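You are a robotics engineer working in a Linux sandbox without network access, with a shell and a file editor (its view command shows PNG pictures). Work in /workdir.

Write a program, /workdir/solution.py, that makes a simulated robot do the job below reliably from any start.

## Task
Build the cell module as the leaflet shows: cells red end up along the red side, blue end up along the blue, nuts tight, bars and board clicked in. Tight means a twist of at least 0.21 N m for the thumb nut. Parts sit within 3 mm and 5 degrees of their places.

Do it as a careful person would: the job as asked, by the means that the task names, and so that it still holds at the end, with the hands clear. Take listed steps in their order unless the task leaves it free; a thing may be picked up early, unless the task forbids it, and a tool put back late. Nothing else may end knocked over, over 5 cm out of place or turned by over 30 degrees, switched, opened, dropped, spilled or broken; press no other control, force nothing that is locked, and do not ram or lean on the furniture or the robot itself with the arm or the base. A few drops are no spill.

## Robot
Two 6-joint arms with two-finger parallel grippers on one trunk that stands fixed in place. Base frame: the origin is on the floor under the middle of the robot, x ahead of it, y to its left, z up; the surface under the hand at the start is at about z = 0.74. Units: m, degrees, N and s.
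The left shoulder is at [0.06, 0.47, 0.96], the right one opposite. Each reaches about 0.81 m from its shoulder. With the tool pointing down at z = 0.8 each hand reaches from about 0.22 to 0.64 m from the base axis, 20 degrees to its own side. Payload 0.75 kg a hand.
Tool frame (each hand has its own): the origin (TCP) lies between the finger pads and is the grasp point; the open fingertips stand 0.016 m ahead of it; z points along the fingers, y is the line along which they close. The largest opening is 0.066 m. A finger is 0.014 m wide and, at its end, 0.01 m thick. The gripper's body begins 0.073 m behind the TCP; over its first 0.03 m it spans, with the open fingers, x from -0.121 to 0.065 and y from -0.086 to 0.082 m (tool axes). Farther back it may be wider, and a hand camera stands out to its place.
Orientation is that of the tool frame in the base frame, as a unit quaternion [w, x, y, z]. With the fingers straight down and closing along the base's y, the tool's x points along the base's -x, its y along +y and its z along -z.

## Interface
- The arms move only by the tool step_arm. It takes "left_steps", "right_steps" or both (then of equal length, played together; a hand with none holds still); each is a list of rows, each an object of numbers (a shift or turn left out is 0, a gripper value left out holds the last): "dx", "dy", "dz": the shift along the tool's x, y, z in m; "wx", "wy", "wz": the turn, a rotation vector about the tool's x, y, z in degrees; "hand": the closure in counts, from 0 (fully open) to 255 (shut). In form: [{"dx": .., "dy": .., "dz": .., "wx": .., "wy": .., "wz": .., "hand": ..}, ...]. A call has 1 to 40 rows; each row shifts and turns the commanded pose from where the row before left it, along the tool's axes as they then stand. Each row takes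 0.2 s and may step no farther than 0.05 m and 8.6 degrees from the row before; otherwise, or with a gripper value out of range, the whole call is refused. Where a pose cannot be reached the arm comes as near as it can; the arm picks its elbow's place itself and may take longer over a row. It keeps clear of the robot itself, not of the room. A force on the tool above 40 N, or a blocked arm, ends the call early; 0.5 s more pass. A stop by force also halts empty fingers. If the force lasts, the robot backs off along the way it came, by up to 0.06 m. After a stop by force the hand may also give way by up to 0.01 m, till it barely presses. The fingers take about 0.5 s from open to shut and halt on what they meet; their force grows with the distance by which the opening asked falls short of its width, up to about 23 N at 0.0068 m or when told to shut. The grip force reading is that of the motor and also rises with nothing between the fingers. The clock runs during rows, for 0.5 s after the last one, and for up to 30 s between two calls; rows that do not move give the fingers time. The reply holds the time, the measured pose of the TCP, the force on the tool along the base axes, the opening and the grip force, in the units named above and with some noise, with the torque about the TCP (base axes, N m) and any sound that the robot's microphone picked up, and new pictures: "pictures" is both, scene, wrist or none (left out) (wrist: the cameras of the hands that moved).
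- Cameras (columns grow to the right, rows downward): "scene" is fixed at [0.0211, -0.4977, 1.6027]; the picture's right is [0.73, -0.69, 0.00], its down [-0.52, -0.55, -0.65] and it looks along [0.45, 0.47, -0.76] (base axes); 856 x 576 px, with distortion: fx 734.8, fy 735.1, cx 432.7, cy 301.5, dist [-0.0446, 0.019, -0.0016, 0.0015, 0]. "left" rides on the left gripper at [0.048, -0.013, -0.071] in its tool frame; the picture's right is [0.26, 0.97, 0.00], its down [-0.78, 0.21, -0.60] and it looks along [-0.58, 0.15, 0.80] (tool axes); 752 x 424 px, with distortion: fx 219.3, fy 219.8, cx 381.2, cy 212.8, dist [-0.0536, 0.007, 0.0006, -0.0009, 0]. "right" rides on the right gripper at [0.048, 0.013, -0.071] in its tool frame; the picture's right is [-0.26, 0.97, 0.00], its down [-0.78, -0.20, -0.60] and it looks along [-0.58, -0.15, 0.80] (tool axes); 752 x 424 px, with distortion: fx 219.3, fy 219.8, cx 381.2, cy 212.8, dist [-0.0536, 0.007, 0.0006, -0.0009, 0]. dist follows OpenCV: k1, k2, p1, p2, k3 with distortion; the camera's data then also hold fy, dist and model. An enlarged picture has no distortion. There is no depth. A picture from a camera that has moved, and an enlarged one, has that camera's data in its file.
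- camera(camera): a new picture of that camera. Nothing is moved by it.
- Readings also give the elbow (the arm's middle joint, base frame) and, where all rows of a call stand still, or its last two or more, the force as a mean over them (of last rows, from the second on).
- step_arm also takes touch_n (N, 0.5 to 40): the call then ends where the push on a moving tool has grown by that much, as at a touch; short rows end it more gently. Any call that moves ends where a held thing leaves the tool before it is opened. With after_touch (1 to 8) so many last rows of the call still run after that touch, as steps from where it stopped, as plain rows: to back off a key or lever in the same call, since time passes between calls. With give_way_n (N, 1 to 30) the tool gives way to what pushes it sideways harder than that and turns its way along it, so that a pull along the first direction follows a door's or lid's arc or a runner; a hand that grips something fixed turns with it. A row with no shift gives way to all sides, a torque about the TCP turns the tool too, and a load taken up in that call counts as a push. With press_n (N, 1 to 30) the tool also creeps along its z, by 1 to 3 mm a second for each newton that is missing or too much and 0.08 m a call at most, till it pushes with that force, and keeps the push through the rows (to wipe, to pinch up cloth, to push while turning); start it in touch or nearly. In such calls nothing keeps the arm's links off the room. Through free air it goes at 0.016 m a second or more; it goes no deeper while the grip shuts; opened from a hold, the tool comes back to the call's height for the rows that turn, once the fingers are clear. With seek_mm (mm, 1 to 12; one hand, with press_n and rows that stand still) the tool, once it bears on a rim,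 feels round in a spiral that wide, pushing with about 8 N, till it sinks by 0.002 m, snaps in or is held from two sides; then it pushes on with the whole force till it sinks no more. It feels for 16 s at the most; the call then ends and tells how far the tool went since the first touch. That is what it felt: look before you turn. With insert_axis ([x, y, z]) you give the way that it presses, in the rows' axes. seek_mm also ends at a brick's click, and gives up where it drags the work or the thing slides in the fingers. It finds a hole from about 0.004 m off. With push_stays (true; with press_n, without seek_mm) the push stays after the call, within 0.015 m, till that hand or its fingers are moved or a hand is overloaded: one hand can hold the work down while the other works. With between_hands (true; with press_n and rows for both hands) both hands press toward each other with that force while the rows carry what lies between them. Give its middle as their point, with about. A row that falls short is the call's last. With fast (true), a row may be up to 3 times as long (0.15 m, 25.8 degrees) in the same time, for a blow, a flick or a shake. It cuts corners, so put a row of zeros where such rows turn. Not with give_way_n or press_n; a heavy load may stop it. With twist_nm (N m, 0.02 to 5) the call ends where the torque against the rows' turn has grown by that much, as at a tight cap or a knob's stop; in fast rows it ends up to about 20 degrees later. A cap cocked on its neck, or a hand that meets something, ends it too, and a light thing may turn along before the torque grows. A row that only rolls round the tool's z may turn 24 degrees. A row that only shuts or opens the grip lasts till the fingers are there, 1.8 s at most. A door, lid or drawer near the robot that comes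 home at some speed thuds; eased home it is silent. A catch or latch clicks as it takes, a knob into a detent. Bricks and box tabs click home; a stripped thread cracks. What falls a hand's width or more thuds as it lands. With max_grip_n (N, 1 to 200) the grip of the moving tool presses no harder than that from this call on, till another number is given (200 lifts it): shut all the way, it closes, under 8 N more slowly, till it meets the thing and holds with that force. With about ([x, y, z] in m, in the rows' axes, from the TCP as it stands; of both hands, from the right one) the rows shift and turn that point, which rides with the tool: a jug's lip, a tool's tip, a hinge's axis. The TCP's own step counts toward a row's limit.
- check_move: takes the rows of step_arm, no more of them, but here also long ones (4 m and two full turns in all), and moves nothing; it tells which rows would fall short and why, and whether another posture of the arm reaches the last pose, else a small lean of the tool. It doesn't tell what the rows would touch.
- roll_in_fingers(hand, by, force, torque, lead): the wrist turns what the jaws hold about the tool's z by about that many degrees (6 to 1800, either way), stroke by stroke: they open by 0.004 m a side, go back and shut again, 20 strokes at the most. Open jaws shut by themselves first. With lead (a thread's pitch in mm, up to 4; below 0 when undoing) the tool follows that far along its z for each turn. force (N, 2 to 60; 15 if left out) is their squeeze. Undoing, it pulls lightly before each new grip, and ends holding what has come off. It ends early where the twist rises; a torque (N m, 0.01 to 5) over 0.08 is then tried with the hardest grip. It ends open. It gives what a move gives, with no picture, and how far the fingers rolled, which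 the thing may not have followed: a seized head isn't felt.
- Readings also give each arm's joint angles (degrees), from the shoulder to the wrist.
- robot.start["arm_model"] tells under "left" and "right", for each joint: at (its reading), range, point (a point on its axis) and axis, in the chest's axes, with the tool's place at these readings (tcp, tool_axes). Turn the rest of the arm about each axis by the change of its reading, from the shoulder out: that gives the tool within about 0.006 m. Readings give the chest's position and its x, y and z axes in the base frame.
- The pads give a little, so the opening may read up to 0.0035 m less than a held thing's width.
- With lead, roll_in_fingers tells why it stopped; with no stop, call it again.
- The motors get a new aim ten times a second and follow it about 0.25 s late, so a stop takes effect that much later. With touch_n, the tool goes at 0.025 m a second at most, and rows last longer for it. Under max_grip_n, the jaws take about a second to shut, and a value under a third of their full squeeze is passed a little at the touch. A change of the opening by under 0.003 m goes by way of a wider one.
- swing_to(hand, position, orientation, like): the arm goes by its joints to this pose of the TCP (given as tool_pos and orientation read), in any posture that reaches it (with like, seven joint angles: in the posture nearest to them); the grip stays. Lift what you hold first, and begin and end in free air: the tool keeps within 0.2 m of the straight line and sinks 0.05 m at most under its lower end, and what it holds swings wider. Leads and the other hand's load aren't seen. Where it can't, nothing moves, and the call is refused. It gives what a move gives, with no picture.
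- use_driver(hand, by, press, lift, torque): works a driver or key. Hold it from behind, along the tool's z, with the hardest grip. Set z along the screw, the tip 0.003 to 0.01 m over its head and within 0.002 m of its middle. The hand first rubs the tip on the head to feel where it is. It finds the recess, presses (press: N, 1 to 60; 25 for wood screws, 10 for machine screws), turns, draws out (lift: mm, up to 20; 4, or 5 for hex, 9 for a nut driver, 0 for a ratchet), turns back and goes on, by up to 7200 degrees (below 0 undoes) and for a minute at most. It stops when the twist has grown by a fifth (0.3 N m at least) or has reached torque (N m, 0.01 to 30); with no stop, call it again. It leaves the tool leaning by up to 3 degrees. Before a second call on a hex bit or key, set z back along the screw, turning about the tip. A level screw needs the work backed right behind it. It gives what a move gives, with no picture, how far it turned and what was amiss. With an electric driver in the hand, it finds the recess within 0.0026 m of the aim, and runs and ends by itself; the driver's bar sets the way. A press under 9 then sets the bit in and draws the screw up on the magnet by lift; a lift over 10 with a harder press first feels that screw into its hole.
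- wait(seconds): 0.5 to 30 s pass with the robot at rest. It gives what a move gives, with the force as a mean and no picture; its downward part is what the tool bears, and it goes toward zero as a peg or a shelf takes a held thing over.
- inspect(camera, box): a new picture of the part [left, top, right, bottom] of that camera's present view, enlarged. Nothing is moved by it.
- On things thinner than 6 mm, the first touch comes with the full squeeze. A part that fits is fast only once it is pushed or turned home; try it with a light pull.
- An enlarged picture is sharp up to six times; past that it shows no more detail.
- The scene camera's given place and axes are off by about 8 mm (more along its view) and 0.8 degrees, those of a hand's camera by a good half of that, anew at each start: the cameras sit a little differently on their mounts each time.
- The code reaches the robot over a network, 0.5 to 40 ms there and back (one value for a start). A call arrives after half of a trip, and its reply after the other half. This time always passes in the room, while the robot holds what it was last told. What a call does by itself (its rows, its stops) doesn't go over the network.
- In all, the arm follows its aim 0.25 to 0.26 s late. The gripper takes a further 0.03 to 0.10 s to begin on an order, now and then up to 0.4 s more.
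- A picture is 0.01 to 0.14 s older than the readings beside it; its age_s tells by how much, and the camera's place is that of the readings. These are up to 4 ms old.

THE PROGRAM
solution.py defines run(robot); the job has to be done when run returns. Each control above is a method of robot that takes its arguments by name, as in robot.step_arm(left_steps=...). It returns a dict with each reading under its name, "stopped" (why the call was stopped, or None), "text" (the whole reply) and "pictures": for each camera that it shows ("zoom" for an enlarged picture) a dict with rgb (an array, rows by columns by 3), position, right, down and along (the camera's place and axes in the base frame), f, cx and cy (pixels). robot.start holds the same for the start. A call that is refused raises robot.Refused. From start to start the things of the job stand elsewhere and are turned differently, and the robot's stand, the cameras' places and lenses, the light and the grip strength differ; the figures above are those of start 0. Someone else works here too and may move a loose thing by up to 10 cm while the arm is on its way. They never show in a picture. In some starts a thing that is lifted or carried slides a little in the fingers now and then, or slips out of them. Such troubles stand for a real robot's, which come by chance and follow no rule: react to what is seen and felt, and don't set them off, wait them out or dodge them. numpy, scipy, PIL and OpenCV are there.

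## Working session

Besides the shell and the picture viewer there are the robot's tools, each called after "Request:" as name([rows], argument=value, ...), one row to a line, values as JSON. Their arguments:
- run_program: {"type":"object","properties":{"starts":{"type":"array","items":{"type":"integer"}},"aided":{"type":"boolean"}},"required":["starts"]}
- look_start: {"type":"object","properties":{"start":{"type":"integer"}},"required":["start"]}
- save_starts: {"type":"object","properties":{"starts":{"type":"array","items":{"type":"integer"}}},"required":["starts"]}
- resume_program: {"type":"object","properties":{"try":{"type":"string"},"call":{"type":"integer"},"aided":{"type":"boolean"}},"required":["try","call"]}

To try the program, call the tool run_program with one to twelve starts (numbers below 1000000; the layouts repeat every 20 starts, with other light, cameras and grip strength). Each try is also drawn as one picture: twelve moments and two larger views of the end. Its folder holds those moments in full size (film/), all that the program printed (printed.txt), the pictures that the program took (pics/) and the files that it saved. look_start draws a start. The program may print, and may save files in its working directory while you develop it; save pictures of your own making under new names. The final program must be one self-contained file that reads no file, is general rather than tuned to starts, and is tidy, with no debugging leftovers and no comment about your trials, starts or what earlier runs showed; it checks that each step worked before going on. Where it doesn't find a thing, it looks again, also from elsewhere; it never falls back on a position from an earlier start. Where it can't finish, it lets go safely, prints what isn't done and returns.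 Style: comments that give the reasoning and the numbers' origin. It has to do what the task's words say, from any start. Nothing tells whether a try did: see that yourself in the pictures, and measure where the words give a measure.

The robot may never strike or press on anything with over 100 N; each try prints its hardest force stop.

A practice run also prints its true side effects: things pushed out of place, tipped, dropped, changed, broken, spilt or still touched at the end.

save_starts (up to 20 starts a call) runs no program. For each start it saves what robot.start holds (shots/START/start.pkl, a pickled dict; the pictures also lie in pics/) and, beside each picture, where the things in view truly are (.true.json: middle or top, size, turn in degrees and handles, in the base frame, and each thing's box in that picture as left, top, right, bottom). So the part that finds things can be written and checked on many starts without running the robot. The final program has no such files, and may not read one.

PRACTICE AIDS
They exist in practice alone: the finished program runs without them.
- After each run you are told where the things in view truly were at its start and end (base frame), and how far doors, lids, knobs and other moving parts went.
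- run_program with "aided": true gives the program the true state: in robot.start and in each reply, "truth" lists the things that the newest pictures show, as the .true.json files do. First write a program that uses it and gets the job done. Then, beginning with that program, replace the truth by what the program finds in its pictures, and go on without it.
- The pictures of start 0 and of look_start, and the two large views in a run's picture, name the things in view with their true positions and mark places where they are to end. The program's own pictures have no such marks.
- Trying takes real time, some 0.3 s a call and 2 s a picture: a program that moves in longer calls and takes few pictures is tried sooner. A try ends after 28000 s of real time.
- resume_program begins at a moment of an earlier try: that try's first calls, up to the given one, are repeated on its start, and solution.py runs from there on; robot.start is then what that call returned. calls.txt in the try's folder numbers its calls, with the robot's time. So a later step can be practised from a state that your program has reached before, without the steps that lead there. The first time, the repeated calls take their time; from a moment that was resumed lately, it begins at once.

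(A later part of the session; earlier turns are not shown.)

```bash
cd /workdir && grep -n "force // 7\|firm > 20" src/*.py && grep -n "def run" -A70 src/p9_job.py && grep -n "def persist" -A50 src/p9_job.py
```

```text
src/p7_arm.py:276:                for share in np.linspace(0, force, 2 + force // 7)[1:]:
src/p9_job.py:589:            if twists[-1] > TIGHT or firm > 20 or slipped:
793:def run(robot):
794-    job = Job(robot)
795-    for stage in (job.build, functools.partial(job.persist, job.put_away)):
796-        try:
797-            stage()
798-        except Trouble as trouble:
799-            print(f"Stopped: {trouble}.")
800-    print("Not done: " + "; ".join(job.to_do) + "." if job.to_do else "The module is built.")
715:    def persist(self, action, *arguments, tries=5):
716-        """Do something, and after a trouble recover and do it again."""
717-        for attempt in range(tries):
718-            try:
719-                if attempt:
720-                    self.recover()
721-                return action(*arguments)
722-            except (Trouble, self.robot.Refused) as trouble:
723-                self.note("TROUBLE", trouble)
724-                last = trouble
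725-                for arm in self.arms:
726-                    arm.mishaps.append(arm.tool.pose)
727-        raise Trouble(str(last))
728-
729-    def advance(self, seat):
730-        """Do the next leg of the way that brings a part to this seat."""
731-        for arm in self.arms:
732-            if arm.held:
733-                return self.deliver(arm, seat) if arm.held.kind == seat.kind else self.lay_aside(arm)
734-        self.missing = min(self.missing, self.lacking())
735-        if self.lacking() > self.missing or not self.loose(seat.kind):
736-            self.search()
737-        self.fetch(seat)
738-
739-    def fill(self, seat):
740-        """A part takes five legs at the most; the others are for one that slips on the way."""
741-        for arm in self.arms:
742-            arm.mishaps.clear()
743-        for _ in range(20):
744-            if seat.part:
745-                return
746-            self.mark()
747-            self.persist(self.advance, seat)
748-        raise Trouble(f"the {seat.kind} didn't get to its seat")
749-
750-    def mark(self):
751-        pass
752-
753-    def click_in(self, seat):
754-        """Each of these parts has to have snapped once more than it has popped. While the count is
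755-        short, they are pressed, the latest first and most often."""
756-        self.fill(seat)
757-        filled = self.filled(CLICKING)
758-        for suspect in ([seat] * 2 + filled[::-1]) * 3:
759-            if self.snaps() < len(filled):
760-                self.mark()
761-                self.persist(self.press, suspect)
762-        if self.snaps() < len(filled):
763-            raise Trouble(f"the {seat.kind} wouldn't stay clicked in")
764-
765-    def fasten(self, one, other):
```

```bash
cd /workdir && sed -n 1,420p src/p9_job.py
```

```text
# ---------------------------------------------------------------- the job

# Spots on a hand's own side (x, y), with the camera's distance and the hand's roll for each. The first
# set covers the work area; the second looks behind things and out to the table's edges.
SURVEY = ((0.37, 0.04, 0.36, 0), (0.6, 0.04, 0.36, 30), (0.57, 0.33, 0.35, -45), (0.38, 0.33, 0.36, -100),
          (0.28, 0.14, 0.3, -60), (0.45, 0.14, 0.3, 80))
FARTHER = ((0.3, 0.5, 0.34, 0), (0.55, 0.52, 0.34, 40), (0.7, 0.3, 0.32, 0), (0.68, 0.1, 0.3, -50),
           (0.5, 0.0, 0.28, -90), (0.5, 0.25, 0.28, 100))
# In mm: the top's upper face over the table, the height over it at which a nut meets the thread, and its pitch.
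DECK, THREAD, LEAD = 80.9, 8, 1.25
# A stroke of three quarters of a turn: the jaws then shut across any offset that the last stroke
# had along them, so the nut stays on the wrist's axis and the module isn't walked over the table.
STROKE = 270 * DEG
# In N m. The task asks for 0.21 at the nut, and the wrist's reading includes up to 0.15 of friction.
# A weak grip may slip on the nut before TIGHT is read; a reading that stays over FIRM then has to do.
TIGHT, FIRM = 0.4, 0.3
# The parts that click in, and where they are pressed.
CLICKING = {"red bar": "bar's back", "blue bar": "bar's back", "board": "board's edge"}


class Seat:
    """A part's place in the module: its pose on the holder, how far below its rim that lies (both
    given in mm), and the push in N that takes it home."""

    def __init__(self, kind, place, depth, force, rest=np.eye(4)):
        self.kind, self.local, self.rest = kind, shift(*np.array(place) * MM) @ rest, rest
        self.depth, self.force, self.part = depth * MM, force, None


def leaflet_steps():
    """The leaflet's steps, in order; the seats within one step may be filled in any order. Places and
    depths follow from the shapes. Most parts drop in and need only a touch; those with a catch get half
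    the grip's 23 N, since more would swing them between the pads."""
    return {
        "cooling strip": [Seat("strip", (0, 0, 6), 14, 4)],
        "cells, red end up": [Seat("cell", (x, -SOCKETS_Y, 6), 14, 4) for x in SOCKETS_X],
        "cells, blue end up": [Seat("cell", (x, SOCKETS_Y, 6), 14, 4, FLIP) for x in SOCKETS_X],
        "top holder": [Seat("top", (0, 0, 68), 21, 6)],
        "nuts": [Seat("nut", (s * STUDS_X, 0, DECK + THREAD), 7.5, 4) for s in SIDES],
        "bars": [Seat("red bar", (0, -FRAMES_Y, DECK), 4.8, 12), Seat("blue bar", (0, FRAMES_Y, DECK), 4.8, 12)],
        "board": [Seat("board", (0, 0, 89), 10, 12)],
    }


class Job:
    def __init__(self, robot):
        self.robot, self.world, self.steps = robot, Map(), leaflet_steps()
        self.arms = [Arm(robot, self.world, side) for side in ("left", "right")]
        self.arms[0].other, self.arms[1].other = self.arms[::-1]
        self.to_do, self.shunned, self.missing = list(self.steps), [], 0

    @property
    def holder(self):
        if self.world.lacks("holder"):
            raise Trouble("the black holder isn't to be seen")
        return self.world.parts("holder")[0]

    def loose(self, kind):
        return [part for part in self.world.parts(kind) if part.parent is None]

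    def filled(self, kinds):
        return [seat for step in self.steps.values() for seat in step if seat.part and seat.kind in kinds]

    def snaps(self):
        return sum(arm.snaps for arm in self.arms)

    def note(self, *words):
        pass

    def show(self, view):
        pass

    # ------------------------------------------------------------ looking

    def look(self, arm):
        view = arm.view()
        self.world.study(view)
        return view

    def look_at(self, arm, spot, distance, roll):
        """Bring a camera over a spot on the table, if the arm can. Returns whether it did."""
        tool = arm.viewpoint(np.array([*spot[:2], TABLE]), distance, roll * arm.outward * DEG)
        if tool is None or clearance(Solid(hand_shape(66), tool), self.world.parts("leaflet")) < 0.01:
            return False
        arm.travel(tool, 0, hand=None if arm.held else WIDEST)
        return True

    def nearest_arm(self, spot):
        return self.arms[int(spot[1] < 0)]

    def survey(self):
        """Each hand maps its half of the table, which also calibrates its arm and camera."""
        for arm in self.arms[::-1]:
            for n, (x, y, distance, roll) in enumerate(SURVEY):
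                if self.look_at(arm, (x, arm.outward * y), distance, roll):
                    view = arm.view()
                    if n in (0, 3):
                        arm.find_mount(view)
                    self.world.study(view)
        # What only one picture has shown may be a look-alike, such as a part that is printed on the leaflet.
        for part in self.world.parts():
            arm = self.nearest_arm(part.middle)
            for roll in (0, 70):
                if part.kind in CARRIED and part.sightings < 2 and self.look_at(arm, part.middle, 0.33, roll):
                    self.look(arm)
            if part.kind in CARRIED and part.sightings < 2 and part in self.world.parts():
                self.note("phantom", part.kind, part.middle)
                self.world.remove(part)

    def lacking(self):
        return sum(self.world.lacks(kind) for kind in SHAPES if kind != "leaflet")

    def search(self):
        """Look for what the map lacks: first where it was last known to be, then all over the table."""
        clues = [part.middle for part in self.world.lost[::-1] if self.world.lacks(part.kind)][:3]
        views = [(self.nearest_arm(spot), spot, 0.33, roll) for roll in (0, 80, -80) for spot in clues]
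        arms = self.arms if clues and clues[0][1] > 0 else self.arms[::-1]
        for places in (SURVEY, FARTHER):
            views += [(arm, (x, arm.outward * y), distance, roll) for arm in arms for x, y, distance, roll in places]
        self.world.lost, examined = [], []
        for arm, spot, distance, roll in views:
            if self.lacking() and self.look_at(arm, spot, distance, roll):
                view = self.look(arm)
                for kind in filter(self.world.lacks, CARRIED):
                    self.examine(view, kind, examined)
        self.missing = self.lacking()
        self.note("searched", [kind for kind in SHAPES if self.world.lacks(kind)])

    def examine(self, view, kind, examined):
        """One picture can't tell how a fallen part lies, so what looks like one is viewed from three
        sides, each some 22 degrees off the upright."""
        # A true fit scores some 1.8 out of 2, and less while part of it is hidden; a look-alike stays near 1.
        score, where, _ = self.world.best_guess([view], kind)
        if score < 1.15:
            return
        spot = apply(where, SHAPES[kind].middle)
        if sum(norm(spot - other) < 0.04 for other in examined) > 1:
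            return
        examined.append(spot)
        arm, views = self.nearest_arm(spot), [view]
        ahead = rz(np.arctan2(*(spot - arm.shoulder)[1::-1]))
        for offset, roll in (((-0.02, 0.11, 0), 0), ((-0.02, -0.11, 0), 0), ((-0.1, 0, 0), 75)):
            if self.look_at(arm, spot + ahead @ offset, 0.28, roll):
                views.append(self.look(arm))
        score, where, doubt = self.world.best_guess(views[-3:], kind, spot)
        if score > 1.45 and self.world.lacks(kind):
            self.world.enter(views[-1], kind, where, doubt / 9)
            self.world.tumbled.add(kind)
            self.note("recognised", kind, score)

    def watch(self, arm):
        """Look at the held part and at what lies under it on the table. Returns the view."""
        view = self.look(arm)
        if self.world.verdicts.get(arm.held) != THERE:
            self.find_held(view, arm)
        return view

    def find_held(self, view, arm):
        """A held part that doesn't show where it was has slid or swung in the fingers, so it is sought
        farther afield. Returns whether it was found."""
        doubt = self.world.doubt.copy()
        for slide, pivot in ((5 * MM, 10 * DEG), (9 * MM, 30 * DEG)):
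            self.loosen_held(arm, slide, pivot)
            if self.world.locate(view, arm.held, strict=True) == THERE:
                self.world.verdicts[arm.held] = THERE
                self.note("slid", gap(arm.held.local, inv(arm.grasp.local)))
                return True
            self.world.doubt = doubt.copy()
        self.note("held part not found")
        return False

    def spot_held(self, looker, holder):
        """Look at a held part up in the air, with either hand's camera. Returns whether it showed."""
        view = looker.view()
        found = self.world.locate(view, holder.held) == THERE
        found = found or holder.held.kind == "cell" and self.find_held(view, holder)
        self.show(view)
        return found

    def check_module(self, arm):
        """If the last picture didn't show the module where the map has it, find it anew from above."""
        bodies = [self.holder] + [seat.part for seat in self.filled(["top"])]
        verdicts = [self.world.verdicts.get(part, UNSEEN) for part in bodies]
        members = [part for part, verdict in self.world.verdicts.items() if verdict == THERE and part.parent in bodies]
        if THERE in verdicts or max(verdicts) == UNSEEN or len(members) > 2 * (GONE in verdicts):
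            return
        for slide, roll in itertools.product((0.008, 0.025, 0.06), (0, 70)):
            if self.look_at(arm, self.holder.middle, 0.36, roll) and self.world.seek(arm.view(), bodies[-1], slide):
                self.look(arm)
                break
        raise Trouble("the module wasn't where it had been seen")

    # ------------------------------------------------------------ taking and leaving

    def approach(self, arm, part, way, opening):
        """Look at a part before the hand comes nearer: it may have been moved, or another put beside it."""
        self.look(arm)
        if part not in self.world.parts():
            raise Trouble(f"the {part.kind} was no longer where it had been seen")
        if not clearance(Solid(hand_shape(round(opening / MM) - 4), part.pose @ way), self.world.solids(but=[part])):
            raise Trouble(f"there was no room for the fingers beside the {part.kind}")

    def take(self, arm, part, station, grasp):
        """Come down in stages, aiming anew from 0.11 m, where the camera sees the part with its neighbours,
        and from 0.036 m, where the fingertips are still above it."""
        tool = station.best(arm, grasp)[1]
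        opening, way = grasp.opening(tool, station.where, True), inv(part.pose) @ tool
        arm.travel(tool, 0.11, hand=WIDEST)
        self.approach(arm, part, way, opening)
        arm.descend(part.pose @ way, 0.036, 0.11, hand=opening)
        self.approach(arm, part, way, opening)
        arm.descend(part.pose @ way, 0.008, 0.036, pace=0.008)
        arm.descend(part.pose @ way, 0, 0.008, pace=0.004)
        if norm(gap(arm.tool.pose, part.pose @ way)[:3]) > 3 * MM:
            arm.glide(part.pose @ way, pace=0.004)
        try:
            self.close_on(arm, part, grasp, opening)
        except Trouble:
            self.lose(part)
            raise
        arm.descend(arm.tool.pose, 0.03, 0, pace=0.008)
        self.watch(arm)

    def close_on(self, arm, part, grasp, opening):
        """The jaws centre the part and square it up; along the pads it stays where it was."""
        ideal, pinch = inv(grasp.local), shift(*grasp.pinch)
        off = min((gap(inv(arm.tool.pose) @ part.pose @ same @ pinch, ideal @ pinch) for same in alike(part.kind)),
                  key=norm)
        arm.grip(0)
        self.note("took", part.kind, off, arm.opening)
        if not arm.grips(grasp.width):
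            arm.grip(opening)
            raise Trouble(f"the {part.kind} wasn't between the fingers")
        arm.held, arm.grasp, arm.fumbled = part, grasp, False
        self.world.tumbled.discard(part.kind)
        local = nudged(ideal @ pinch, off * (1, 0, 1, 0, 1, 0)) @ inv(pinch)
        self.world.attach(part, arm.tool, local, np.zeros((6, 6)))
        self.loosen_held(arm, 1.2 * MM, 2.5 * DEG)

    def loosen_held(self, arm, slide, pivot):
        """A held part can slide along the pads and pivot between them; it gives little in other ways."""
        lever = carry(arm.held.local[:3, 3] - PINCH)
        twist = 0.8 if arm.held.kind.endswith("bar") else 0.15
        doubt = spread(slide, 0.15 * slide, slide, 0.15 * pivot, pivot, twist * pivot)
        self.world.loosen(arm.held, lever @ doubt @ lever.T)

    def let_go(self, arm, parent, where, doubt):
        """Leave the held part at a pose in the parent's frame."""
        arm.relax()
        part, arm.held = arm.held, None
        arm.grip(arm.grasp.width + 5.5 * MM)
        self.world.attach(part, parent, where, doubt)
        return part

    def set_down(self, arm, station):
        """Stand the held part on the table, if the camera shows that spot to be bare."""
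        part = arm.held
        where = station.best(arm, arm.grasp)[1] @ part.local
        arm.travel(where @ inv(part.local), 0.075)
        self.loosen_held(arm, MM, 2 * DEG)
        if not self.world.bare(self.watch(arm), Solid(part.shape, where)):
            self.shunned.append(where[:3, 3])
            raise Trouble(f"something lay where the {part.kind} was to be put down")
        arm.descend(where @ inv(part.local), 6 * MM, 0.075)
        arm.sink(where @ inv(part.local), 2)
        where[:2, 3] += (part.middle - apply(where, part.shape.middle))[:2]
        self.let_go(arm, None, where, flat_doubt(2 * MM, 2 * DEG))
        arm.descend(arm.tool.pose, 0.035, 0, pace=0.008)
        self.look(arm)

    def clear_away(self, part):
        """Take up a part in any way at all, to put it where there is more room and reach."""
        source = Station(part.kind, part.pose, self.world.solids(but=[part]), picking=True)
        cost, arm, grasp = choose(self.arms, [source])
        self.shunned.append(part.middle)
        self.note("clear", part.kind, cost, part.middle)
        if cost < np.inf:
            return self.take(arm, part, source, grasp)
        try:
            self.rake(part)
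        finally:
            if part in self.world.parts():
                self.lose(part)

    def rakings(self, part):
        """Costs and moves by which a part can be pushed over the table, to more room and nearer an arm."""
        others = self.world.solids(but=[part])
        room = min(clearance(part, others), 3 * MM)
        for angle in np.arange(0, 360, 20) * DEG:
            rooms = []
            for move in np.outer((0.02, 0.04, 0.06, 0.08), rz(angle)[:, 0]):
                rooms.append(clearance(Solid(part.shape, shift(*move) @ part.pose), others, 0.03))
                end = part.middle + move
                if rooms[-1] < room or end[0] < min(part.middle[0], 0.3):
                    break
                if len(rooms) > 1 and rooms[1] > 0:
                    far = norm((end - self.nearest_arm(end).shoulder)[:2])
                    yield 80 * max(far - 0.5, 0) + 80 * max(abs(end[1]) - 0.45, 0) - 200 * np.mean(rooms), move

    def rake(self, part):
        """Where no grasp is to be had, put the shut fingertips down behind a part and push it along."""
        solids, skin, best = self.world.solids(), apply(part.pose, part.shape.skin), (np.inf,)
        for gain, move in sorted(self.rakings(part), key=first):
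            for back, rise in itertools.product((0.016, 0.028, 0.044), (1.5 * MM, 7 * MM, 17 * MM)):
                level = max(skin[:, 2].min(), TABLE) + rise
                if gain + 100 * back < best[0] - 2 and level < skin[:, 2].max() - 2 * MM:
                    start = part.middle + (((skin - part.middle) @ unit(move)).min() - back) * unit(move)
                    station, stroke = Station("point", shift(*start[:2], level), solids), move + back * unit(move)
                    cost, arm, grasp = choose(self.arms, [station])
                    if cost < np.inf:
                        tool = station.best(arm, grasp)[1]
                        hand = Solid(hand_shape(0), shift(*stroke) @ tool)
                        cost += arm.strain(hand.pose) if clearance(hand, self.world.solids(but=[part])) else np.inf
                        best = min(best, (gain + 100 * back + cost / 2, arm, tool, stroke), key=first)
        if best[0] == np.inf:
            raise Trouble(f"the {part.kind} lies where no hand can get at it")
        _, arm, tool, stroke = best
        way = inv(part.pose) @ tool
        self.note("shove", part.kind, arm.side, tool[2, 2], part.middle, tool[:3, 3], stroke)
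        arm.travel(tool, 0.09, hand=WIDEST)
        self.approach(arm, part, way, 4 * MM)
        arm.descend(part.pose @ way, 0.008, 0.09, hand=0)
        arm.descend(part.pose @ way, 0, 0.008, pace=0.004)
        arm.glide(shift(*stroke) @ part.pose @ way, pace=0.004, free=False)
        arm.descend(shift(*-0.01 * unit(stroke)) @ arm.tool.pose, 0.04, 0, pace=0.006)
        part.local = shift(*stroke / 2) @ part.local

    def lay_aside(self, arm, target=None):
        """Put the held part down: upright if it can stand and the hand can manage that, else on its side,
        and at the worst as it hangs in the fingers. It goes within reach of the hand that will bring it to
        its seat or, where it has to be turned over for that, of the other."""
        part, hanging = arm.held, pose(DOWN) @ arm.held.local
        rests = [rest for rest, _, _ in RESTS[part.kind][part.kind == "board":]]
        rests.append(shift(z=max(-apply(hanging, part.shape.points)[:, 2].min(), 0.018)) @ hanging)
        seater = target and choose(self.arms, [target])[1]
        for rest in rests:
            heirs = [seater if rest[2, 2] * target.where[2, 2] > 0.9 else seater.other] if seater else self.arms
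            spots = {spot: least([arm], [spot], arm.grasp) + 2 * min(least(heirs, [spot]), 20)
                     + 20 * min(norm(spot.where[:3, 3] - heir.shoulder) for heir in heirs)
                     for spot in self.spots(part, rest)}
            for spot in sorted(spots, key=spots.get):
                if spot.best(arm, arm.grasp)[0] < np.inf:
                    self.set_down(arm, spot)
                    # Let go as it hung, it will have toppled.
                    if rest is rests[-1] and part in self.world.parts():
                        self.lose(part)
                    return
        raise Trouble(f"there is no room to put the {part.kind} down")

    def hand_over(self, giver, grasp, offer, way):
        """Turn a part over: the other hand takes it from another side."""
        taker, part = giver.other, giver.held
        way, opening = giver.grasp.local @ way, min(grasp.width + 0.012, WIDEST)
        giver.travel(offer, 0)
        self.loosen_held(giver, MM, 2 * DEG)
        self.spot_held(giver, giver)
        if giver.slid():
            return
        taker.parked = False
        taker.swing(part.pose @ way @ shift(z=-STANDOFF), hand=WIDEST)
        # A cell may swing far between the pads, so it has to be seen; other parts are held more squarely.
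        giver.offering, seen = True, part.kind != "cell"
        try:
            for back, last in ((0.04, False), (0.01, True)):
                seen |= self.spot_held(taker, giver)
                if giver.slid() or last and not seen:
                    raise Trouble(f"the {part.kind} didn't hang as it should in the other hand")
                taker.glide(part.pose @ way @ shift(z=-back), pace=0.008, hand=opening)
            taker.glide(part.pose @ way, pace=0.004)
            self.close_on(taker, part, grasp, opening)
        finally:
            # Whichever hand is left without the part draws back, before the other moves.
            giver.offering, giver.fumbled, idle = False, not taker.held, giver if taker.held else taker
            idle.held = None
            idle.grip(idle.opening + 0.009)
            idle.glide(idle.tool.pose @ shift(z=-0.05), pace=0.01, free=False)
            idle.park()

    def insert(self, arm, seat, station):
        """Steer the held part into its seat by sight; where it lands on the rim, lift it and aim anew."""
        part, planned, allowance, too_deep = arm.held, arm.held.local, np.zeros(2), False
        local = inv(self.holder.pose) @ station.best(arm, arm.grasp)[1] @ planned

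        def aim(aside=0):
            return self.holder.pose @ shift(*allowance + aside) @ local @ inv(part.local)

        def misfit():
            offset = gap(part.pose @ inv(seat.rest), self.holder.pose @ local @ inv(seat.rest))
            return both(self.holder.pose[:3, :3].T) @ offset

        # A cell is lined up above the others, and keeps 3 mm off the last one and off the strip's pad.
        cell, low = seat.kind == "cell", seat.depth + 0.014
        aside = 3 * MM * cell * np.array([1, np.sign(seat.local[1, 3])])
        heights = (CELL_LENGTH + 0.022, CELL_LENGTH + 0.007, low) if cell else (seat.depth + 0.04, low)
        arm.travel(aim(aside), heights[0])
        self.loosen_held(arm, MM, 2 * DEG)
        self.watch(arm)
        self.check_module(arm)
        if arm.slid(planned):
            return
        for start, to in itertools.pairwise(heights):
            arm.descend(aim(aside), to, start)
        for attempt in range(7):
            self.watch(arm)
            # A push on the rim may swing the part between the pads; then it has to be taken up afresh.
            astray = self.world.verdicts.get(part) in (GONE, DOUBTFUL) or arm.slid(planned)
            if attempt == 6 or attempt and astray or too_deep:
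                arm.fumbled = True
                raise Trouble(f"the {seat.kind} wouldn't go in")
            arm.descend(aim(), seat.depth + 6 * MM, low, pace=0.004)
            self.note("above", misfit())
            self.misfit = misfit
            snaps = arm.snaps
            height = arm.sink(aim(), seat.force, seat.depth)
            self.misfit = None
            self.note("sunk", misfit(), arm.snaps - snaps)
            if arm.snaps > snaps:
                break
```

```bash
cd /workdir && sed -n 420,800p src/p9_job.py
```

```text
                break
            arm.relax()
            self.world.loosen(self.holder, flat_doubt(MM, 0.7 * DEG))
            self.loosen_held(arm, 0.7 * MM, 2 * DEG)
            self.watch(arm)
            self.note("seen", misfit())
            too_deep = misfit()[2] < -5 * MM
            if not too_deep and misfit()[2] < min(3 * MM, seat.depth / 3):
                break
            # Friction makes the hand stray the same way in each descent.
            allowance[:] = np.clip(allowance - 0.3 * misfit()[:2], -1.5 * MM, 1.5 * MM)
            arm.descend(aim(), low + 0.01, height, pace=0.004)
            arm.descend(aim(), low, low + 0.01, pace=0.004)
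        seat.part = self.let_go(arm, self.holder, local, spread(*[0.5 * MM] * 3, DEG, DEG, 0.5 * DEG))
        arm.descend(arm.tool.pose, 0.035, 0, pace=0.008)
        self.look(arm)
        self.note("left", misfit(), "verdict", self.world.verdicts.get(part), self.snaps())
        self.confirm(arm, seat)

    def confirm(self, arm, seat):
        """A part that the last picture doesn't show in its seat is looked for there from other sides,
        and counts as lost if that seat is seen to be empty."""
        part, verdicts = seat.part, [self.world.verdicts.get(seat.part, UNSEEN)]
        for roll in (0, 70, -70):
            if THERE not in verdicts and self.look_at(arm, part.middle, 0.33, roll):
                self.look(arm)
                self.check_module(arm)
                verdicts.append(self.world.verdicts.get(part, UNSEEN))
        if THERE not in verdicts and GONE in verdicts:
            self.lose(part)
            seat.part = None
            raise Trouble(f"the {seat.kind} didn't stay in its seat")

    def lose(self, part):
        """Give up a part's place; it will be searched for, lying in any way."""
        self.world.tumbled.add(part.kind)
        self.world.forget(part)

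    def press(self, seat):
        """Press a part home with fingers that hold nothing; a hand that grips it easily tears the catch open."""
        part = seat.part
        station = Station(CLICKING[seat.kind], part.pose, self.world.solids(but=[part]), seating=True)
        cost, arm, grasp = choose(self.arms, [station])
        if cost == np.inf:
            raise Trouble(f"no hand can press on the {seat.kind}")
        way = inv(part.pose) @ station.best(arm, grasp)[1]
        arm.travel(part.pose @ way, 0.04, hand=WIDEST)
        self.look(arm)
        self.check_module(arm)
        arm.descend(part.pose @ way, 0.008, 0.04, pace=0.006, hand=grasp.width)
        # With nothing in the fingers to swing, the push can be half as hard again.
        arm.sink(part.pose @ way, 1.5 * seat.force)
        arm.descend(arm.tool.pose, 0.035, 0, pace=0.006)
        self.note("pressed", seat.kind, arm.side, grasp.tilt, grasp.width, self.snaps())

    # ------------------------------------------------------------ the nuts

    def loosen_module(self, pivot, slide, spin):
        """The module stands loose on the table, so a hand on a stud may slide it, or spin it about that stud."""
        lever = carry(self.holder.pose[:3, 3] - pivot)
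        self.world.loosen(self.holder, lever @ spread(slide, slide, 0, 0, 0, spin) @ lever.T)

    def draw_near(self, seat):
        """A nut needs an upright hand. Where neither reaches so far, pull the module nearer by that stud."""
        def pinch():
            return apply(self.holder.pose, (seat.local[0, 3], 0, 0.095))

        arm = min(self.arms, key=lambda arm: norm((pinch() - arm.chain.foot()[:3, 3])[:2]))
        away = (pinch() - arm.chain.foot()[:3, 3]) * (1, 1, 0)
        # An upright hand reaches 0.59 m at the studs' height, and works well up to 0.02 m short of that.
        if norm(away) < 0.578:
            return
        for tilt in np.arange(8, 41, 4) * DEG:
            way = hand_pose((0, 0, 0), np.arctan2(away[1], away[0]), tilt) @ shift(*-PINCH)
            if arm.strain(shift(*pinch()) @ way) < 1:
                break
        arm.travel(shift(*pinch()) @ way, 0.06, hand=0.045)
        self.look(arm)
        arm.descend(shift(*pinch()) @ way, 0, 0.06, pace=0.008)
        arm.grip(0)
        before = apply(arm.tool.pose, PINCH)
        arm.glide(shift(*-(norm(away) - 0.565) * unit(away)) @ arm.tool.pose, pace=0.003, free=False)
        arm.relax()
        # The module's drag pulls the soft arm aside, so it counts where the hand got to.
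        moved = (apply(arm.tool.pose, PINCH) - before) * (1, 1, 0)
        self.holder.correct(np.r_[moved, 0, 0, 0])
        self.loosen_module(pinch(), 5 * MM, 0.3 * DEG * norm(moved) / MM)
        self.note("drawn", arm.opening, moved)
        arm.grip(0.045)
        arm.descend(arm.tool.pose, 0.09, 0)
        self.look(arm)

    def slack(self, nut):
        """How far a nut still stands over the top."""
        return nut.local[2, 3] - DECK * MM

    def screw(self, seat, leave=None):
        """Turn a nut down till it leaves no more than so much slack or, without that, till it is tight."""
        self.draw_near(seat)
        nut, grasp = seat.part, grasps("nut")[0]
        cost, arm, _ = choose(self.arms, [Station("nut", nut.pose, [], seating=True)], grasp)
        if cost == np.inf:
            raise Trouble("no hand can stand upright over a nut")

        def over(spot, wrist):
            # 3 mm higher than on the table, so that the fingertips clear the bars' frames.
            tool = shift(*spot[:2], nut.pose[2, 3] + 3 * MM) @ grasp.local
            return tool @ pose(rz(wrist - arm.solve(tool)[5]))

        # The camera tells the nut's height best with the top in the same picture.
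        inward = self.holder.pose @ seat.local @ pose(rz(np.pi * (seat.local[0, 3] > 0))) @ grasp.local
        inward, opening = np.clip(arm.solve(inward)[5], -STROKE / 2, STROKE / 2), grasp.width + 0.012
        arm.travel(over(nut.middle, inward), 0.04, hand=opening)
        self.look(arm)
        self.check_module(arm)
        arm.descend(over(nut.middle, inward), 0.012, 0.04, pace=0.008)
        # The 8 mm of thread take nine strokes; the others are for those that slip.
        anchor, twists = None, []
        for _ in range(16):
            self.look(arm)
            self.note("slack", self.slack(nut) / MM, self.holder.pose[:3, 3], yaw_of(self.holder.pose) / DEG)
            if leave is not None and self.slack(nut) < leave:
                return
            arm.roll(-STROKE / 2 - arm.chain.q[5], 22 * DEG)
            # The place of the first grip is surer than the camera, unless the module has crept since.
            spot = nut.middle
            if anchor is not None:
                spot += np.clip((arm.chain.tool_at(anchor) @ arm.tool.local)[:3, 3] - spot, -1.2 * MM, 1.2 * MM)
            base = over(spot, -STROKE / 2)
            arm.descend(base, 0, arm.height_over(base), pace=0.004)
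            arm.grip(0)
            anchor = arm.chain.q if anchor is None else anchor
            self.note("grip", arm.opening, gap(arm.tool.pose, base))
            if not arm.grips(grasp.width):
                arm.grip(opening)
                raise Trouble("the nut wasn't between the fingers")
            begin = arm.chain.q[5]
            tight = self.stroke(arm, base, self.slack(nut) < 2 * MM and leave is None, twists)
            nut.correct(np.r_[0, 0, -LEAD * MM * (arm.chain.q[5] - begin) / (2 * np.pi), 0, 0, 0])
            self.world.loosen(nut, spread(0, 0, 0.5 * MM, 0, 0, 0))
            self.loosen_module(nut.pose[:3, 3], MM, (4 if tight else 1) * DEG)
            arm.relax()
            arm.grip(opening)
            arm.descend(arm.tool.pose, 0.013, 0, pace=0.006)
            arm.roll(inward - arm.chain.q[5], 22 * DEG)
            if tight:
                self.look(arm)
                self.note("done", self.slack(nut) / MM, self.holder.pose[:3, 3], yaw_of(self.holder.pose) / DEG)
                # The camera tells the slack to about a millimetre.
                if self.slack(nut) < 2 * MM:
                    return
                raise Trouble("a nut jammed on its way down")
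        raise Trouble("a nut wouldn't run down")

    def stroke(self, arm, base, near, twists):
        """Turn the gripped nut by one stroke. While it runs free, that goes in one sweep, under a light push
        that starts the thread; after that in short steps, adding to the twists read. Returns whether it is tight."""
        if not near:
            arm.push(base, 3)
            if not arm.roll(STROKE, 15 * DEG, 0.15):
                return False
        start = arm.tool.pose[:3, 3]
        while arm.chain.q[5] < STROKE / 2:
            arm.roll((8 if arm.twist() < 0.18 else 3) * DEG, 4.1 * DEG)
            self.note("  ", arm.chain.q[5] / DEG, arm.twist())
            twists.append(arm.twist())
            firm, moved = sum(twist > FIRM for twist in twists), arm.tool.pose[:3, 3] - start
            # Pads that slip on the nut sink towards the bars' frames, or walk off it sideways.
            slipped = moved[2] < -2.5 * MM or firm and norm(moved) > 4 * MM or arm.empty()
            if twists[-1] > TIGHT or firm > 20 or slipped:
                self.note("firm", firm, moved)
                return twists[-1] > TIGHT or firm > 2
        return False

    # ------------------------------------------------------------ routes

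    def target(self, seat):
        solids = self.world.solids(but=[arm.held for arm in self.arms])
        return Station(seat.kind, self.holder.pose @ seat.local, solids, seat.depth + 0.012, seating=True)

    def spots(self, part, rest):
        """Stations in the middle of the table at which a part can be left with room all round it."""
        others, points = self.world.solids(but=[part]), apply(rest, part.shape.points)
        along, across, _ = np.linspace(points.min(0), points.max(0), 4).T
        outline = np.array(list(itertools.product(along, across, [0.01])))
        places = np.array(list(itertools.product(np.arange(0.34, 0.57, 0.03), np.arange(-0.45, 0.46, 0.03), [TABLE])))
        upright = part.kind in ROUND and abs(rest[2, 2]) > 0.9
        for yaw in [0] if upright else np.arange(0, 360 if part.kind == "top" else 180, 30) * DEG:
            covered = (places[:, None] + outline @ rz(yaw).T).reshape(-1, 3)
            room = np.min([solid.distance(covered) for solid in others]
                          + [norm((covered - spot)[:, :2], axis=1) for spot in self.shunned], 0)
            for place in places[room.reshape(len(places), -1).min(1) > 0.03]:
                yield Station(part.kind, pose(rz(yaw), place) @ rest, others)

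    def by_way_of_table(self, part, seat, target, arms, before=(), only=None):
        """Cost, arm, grasp and first spot of the best way to the seat with a stop on the table, or else
        with two, for these arms and the stations that they serve first."""
        # The board can't stand by itself.
        spots = list(self.spots(part, seat.rest)) if part.kind != "board" else []
        for station, arm, grasp in itertools.product(before, arms, grasps(part.kind)):
            station.best(arm, grasp)
        best = best_stop(arms, before, spots, target, only)
        for last in sorted(spots, key=lambda spot: least(self.arms, [spot, target]))[:12:4]:
            onward = choose(self.arms, [last, target])[0] + DETOUR
            if best[0] == np.inf and onward < np.inf:
                cost, *way = best_stop(arms, before, spots, last, only)
                best = (cost + onward, *way)
        return best

    def takings(self, giver, giving, target):
        """The grasps with which the other hand may take a part over, with the cost from there on, best first."""
        ideal, listed = choose(self.arms, [target])[0], []
        for grasp in grasps(target.kind):
            if (target.where @ grasp.local)[2, 2] < -0.8:
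                by_table = np.inf if target.kind == "board" else ideal + DETOUR + 1
                listed.append((grasp.cost + min(target.best(giver.other, grasp)[0], by_table), grasp))
        return ((cost, grasp) for cost, grasp in sorted(listed, key=first) if cost < np.inf and passes(giving, grasp))

    def by_way_of_hands(self, source, target, giver):
        """Cost, arm and grasp of the best way to take up a part that the other hand has to take over."""
        best, rest = (np.inf, None, None), choose(self.arms, [target])[0] + 2 * DETOUR
        for bound, _, grasp in sorted(choices([giver], [source], None), key=first):
            cost = grasp.cost + source.best(giver, grasp)[0] if bound + rest < best[0] else np.inf
            if cost + rest < best[0]:
                onward = next(self.takings(giver, grasp, target), [np.inf])[0]
                best = min(best, (cost + onward + 2 * DETOUR, giver, grasp), key=first)
        return best

    def obstacle(self, target):
        """A loose part that has fallen onto the module, or that keeps the hands from this seat."""
        loose = [part for kind in CARRIED for part in self.loose(kind)]
        for part in loose:
            if (np.abs(apply(inv(self.holder.pose), part.middle)[:2]) < (0.085, 0.045)).all():
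                return part
        if choose(self.arms, [target])[0] == np.inf:
            return min(loose, key=lambda part: norm(part.middle - target.where[:3, 3]), default=None)

    def fetch(self, seat):
        """Take up the loose part that is the easiest to bring to this seat."""
        if seat.kind == "nut":
            self.draw_near(seat)
        target = self.target(seat)
        if obstacle := self.obstacle(target):
            return self.clear_away(obstacle)
        sources = {part: Station(part.kind, part.pose, self.world.solids(but=[part]), picking=True)
                   for part in self.loose(seat.kind)}
        parts = sorted(sources, key=lambda part: least(self.arms, [sources[part]]))
        upness = {part: part.pose[:3, 2] @ target.where[:3, 2] for part in parts}
        nearest = sorted(parts, key=lambda part: least(self.arms, [sources[part], target]))
        routes = [choose(self.arms, [sources[part], target]) + (part,) for part in nearest[:3]]
        for n, part in enumerate([part for part in parts if upness[part] > 0.3][:3]):
            if min(map(first, routes)) > choose(self.arms, [target])[0] + DETOUR + 2 + 10 * n:
                routes.append(self.by_way_of_table(part, seat, target, self.arms, [sources[part]])[:3] + (part,))
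        for part in [part for part in parts if upness[part] < 0.98][:3]:
            routes += [self.by_way_of_hands(sources[part], target, arm) + (part,) for arm in self.arms]
        cost, arm, grasp, part = min(routes, key=first, default=(np.inf, None, None, None))
        if not parts:
            raise Trouble(f"no {seat.kind} is to be seen")
        if cost == np.inf:
            return self.clear_away(parts[0])
        self.note("fetch", seat.kind, arm.side, grasp.tilt, "cost", cost, part.middle)
        self.take(arm, part, sources[part], grasp)

    def deliver(self, arm, seat):
        """Bring the held part one leg nearer to its seat."""
        target, detour = self.target(seat), (np.inf,)
        if arm.fumbled:
            return self.lay_aside(arm, target)
        cost = choose([arm], [target], arm.grasp)[0]
        if cost > choose(self.arms, [target])[0] + DETOUR and (target.where @ arm.grasp.local)[2, 2] < -0.5:
            detour = self.by_way_of_table(arm.held, seat, target, [arm], only=arm.grasp)
        self.note("deliver", arm.side, arm.grasp.tilt, cost, detour[0])
        if detour[0] < cost:
            return self.set_down(arm, detour[3])
        if cost < np.inf:
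            return self.insert(arm, seat, target)
        # A part that hangs badly is taken up afresh.
        for _, grasp in () if arm.slid() else self.takings(arm, arm.grasp, target):
            cost, offer, way = meeting(arm, grasp)
            if cost < np.inf:
                return self.hand_over(arm, grasp, offer, way)
        self.lay_aside(arm, target)

    # ------------------------------------------------------------ the whole of it

    def recover(self):
        """After a trouble: forget what has fallen from a hand, and lift the hands clear."""
        for arm in self.arms:
            if arm.held:
                arm.grip(0)
                if arm.empty():
                    self.lose(arm.held)
                    arm.held = None
            arm.rise()

    def persist(self, action, *arguments, tries=5):
        """Do something, and after a trouble recover and do it again."""
        for attempt in range(tries):
            try:
                if attempt:
                    self.recover()
                return action(*arguments)
            except (Trouble, self.robot.Refused) as trouble:
                self.note("TROUBLE", trouble)
                last = trouble
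                for arm in self.arms:
                    arm.mishaps.append(arm.tool.pose)
        raise Trouble(str(last))

    def advance(self, seat):
        """Do the next leg of the way that brings a part to this seat."""
        for arm in self.arms:
            if arm.held:
                return self.deliver(arm, seat) if arm.held.kind == seat.kind else self.lay_aside(arm)
        self.missing = min(self.missing, self.lacking())
        if self.lacking() > self.missing or not self.loose(seat.kind):
            self.search()
        self.fetch(seat)

    def fill(self, seat):
        """A part takes five legs at the most; the others are for one that slips on the way."""
        for arm in self.arms:
            arm.mishaps.clear()
        for _ in range(20):
            if seat.part:
                return
            self.mark()
            self.persist(self.advance, seat)
        raise Trouble(f"the {seat.kind} didn't get to its seat")

    def mark(self):
        pass

    def click_in(self, seat):
        """Each of these parts has to have snapped once more than it has popped. While the count is
        short, they are pressed, the latest first and most often."""
        self.fill(seat)
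        filled = self.filled(CLICKING)
        for suspect in ([seat] * 2 + filled[::-1]) * 3:
            if self.snaps() < len(filled):
                self.mark()
                self.persist(self.press, suspect)
        if self.snaps() < len(filled):
            raise Trouble(f"the {seat.kind} wouldn't stay clicked in")

    def fasten(self, one, other):
        """One nut alone would tip the top up at the far stud, so the first is left a turn short till the
        second is tight. Tightening either adds to the load on both; the last pass proves it."""
        for seat, leave in ((one, 1.3 * MM), (other, None), (one, None), (other, None)):
            self.fill(seat)
            self.mark()
            self.persist(self.screw, seat, leave)

    def build(self):
        self.persist(self.survey)
        while self.to_do:
            seats = self.steps[self.to_do[0]]
            if seats[0].kind == "nut":
                self.fasten(*seats)
            for seat in seats:
                (self.click_in if seat.kind in CLICKING else self.fill)(seat)
            self.to_do.pop(0)

    def put_away(self):
        """Leave on the table whatever a hand still holds, and take both hands out of the way."""
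        self.recover()
        for arm in self.arms:
            if arm.held:
                self.lay_aside(arm)
        for arm in self.arms:
            arm.park()


def run(robot):
    job = Job(robot)
    for stage in (job.build, functools.partial(job.persist, job.put_away)):
        try:
            stage()
        except Trouble as trouble:
            print(f"Stopped: {trouble}.")
    print("Not done: " + "; ".join(job.to_do) + "." if job.to_do else "The module is built.")
```

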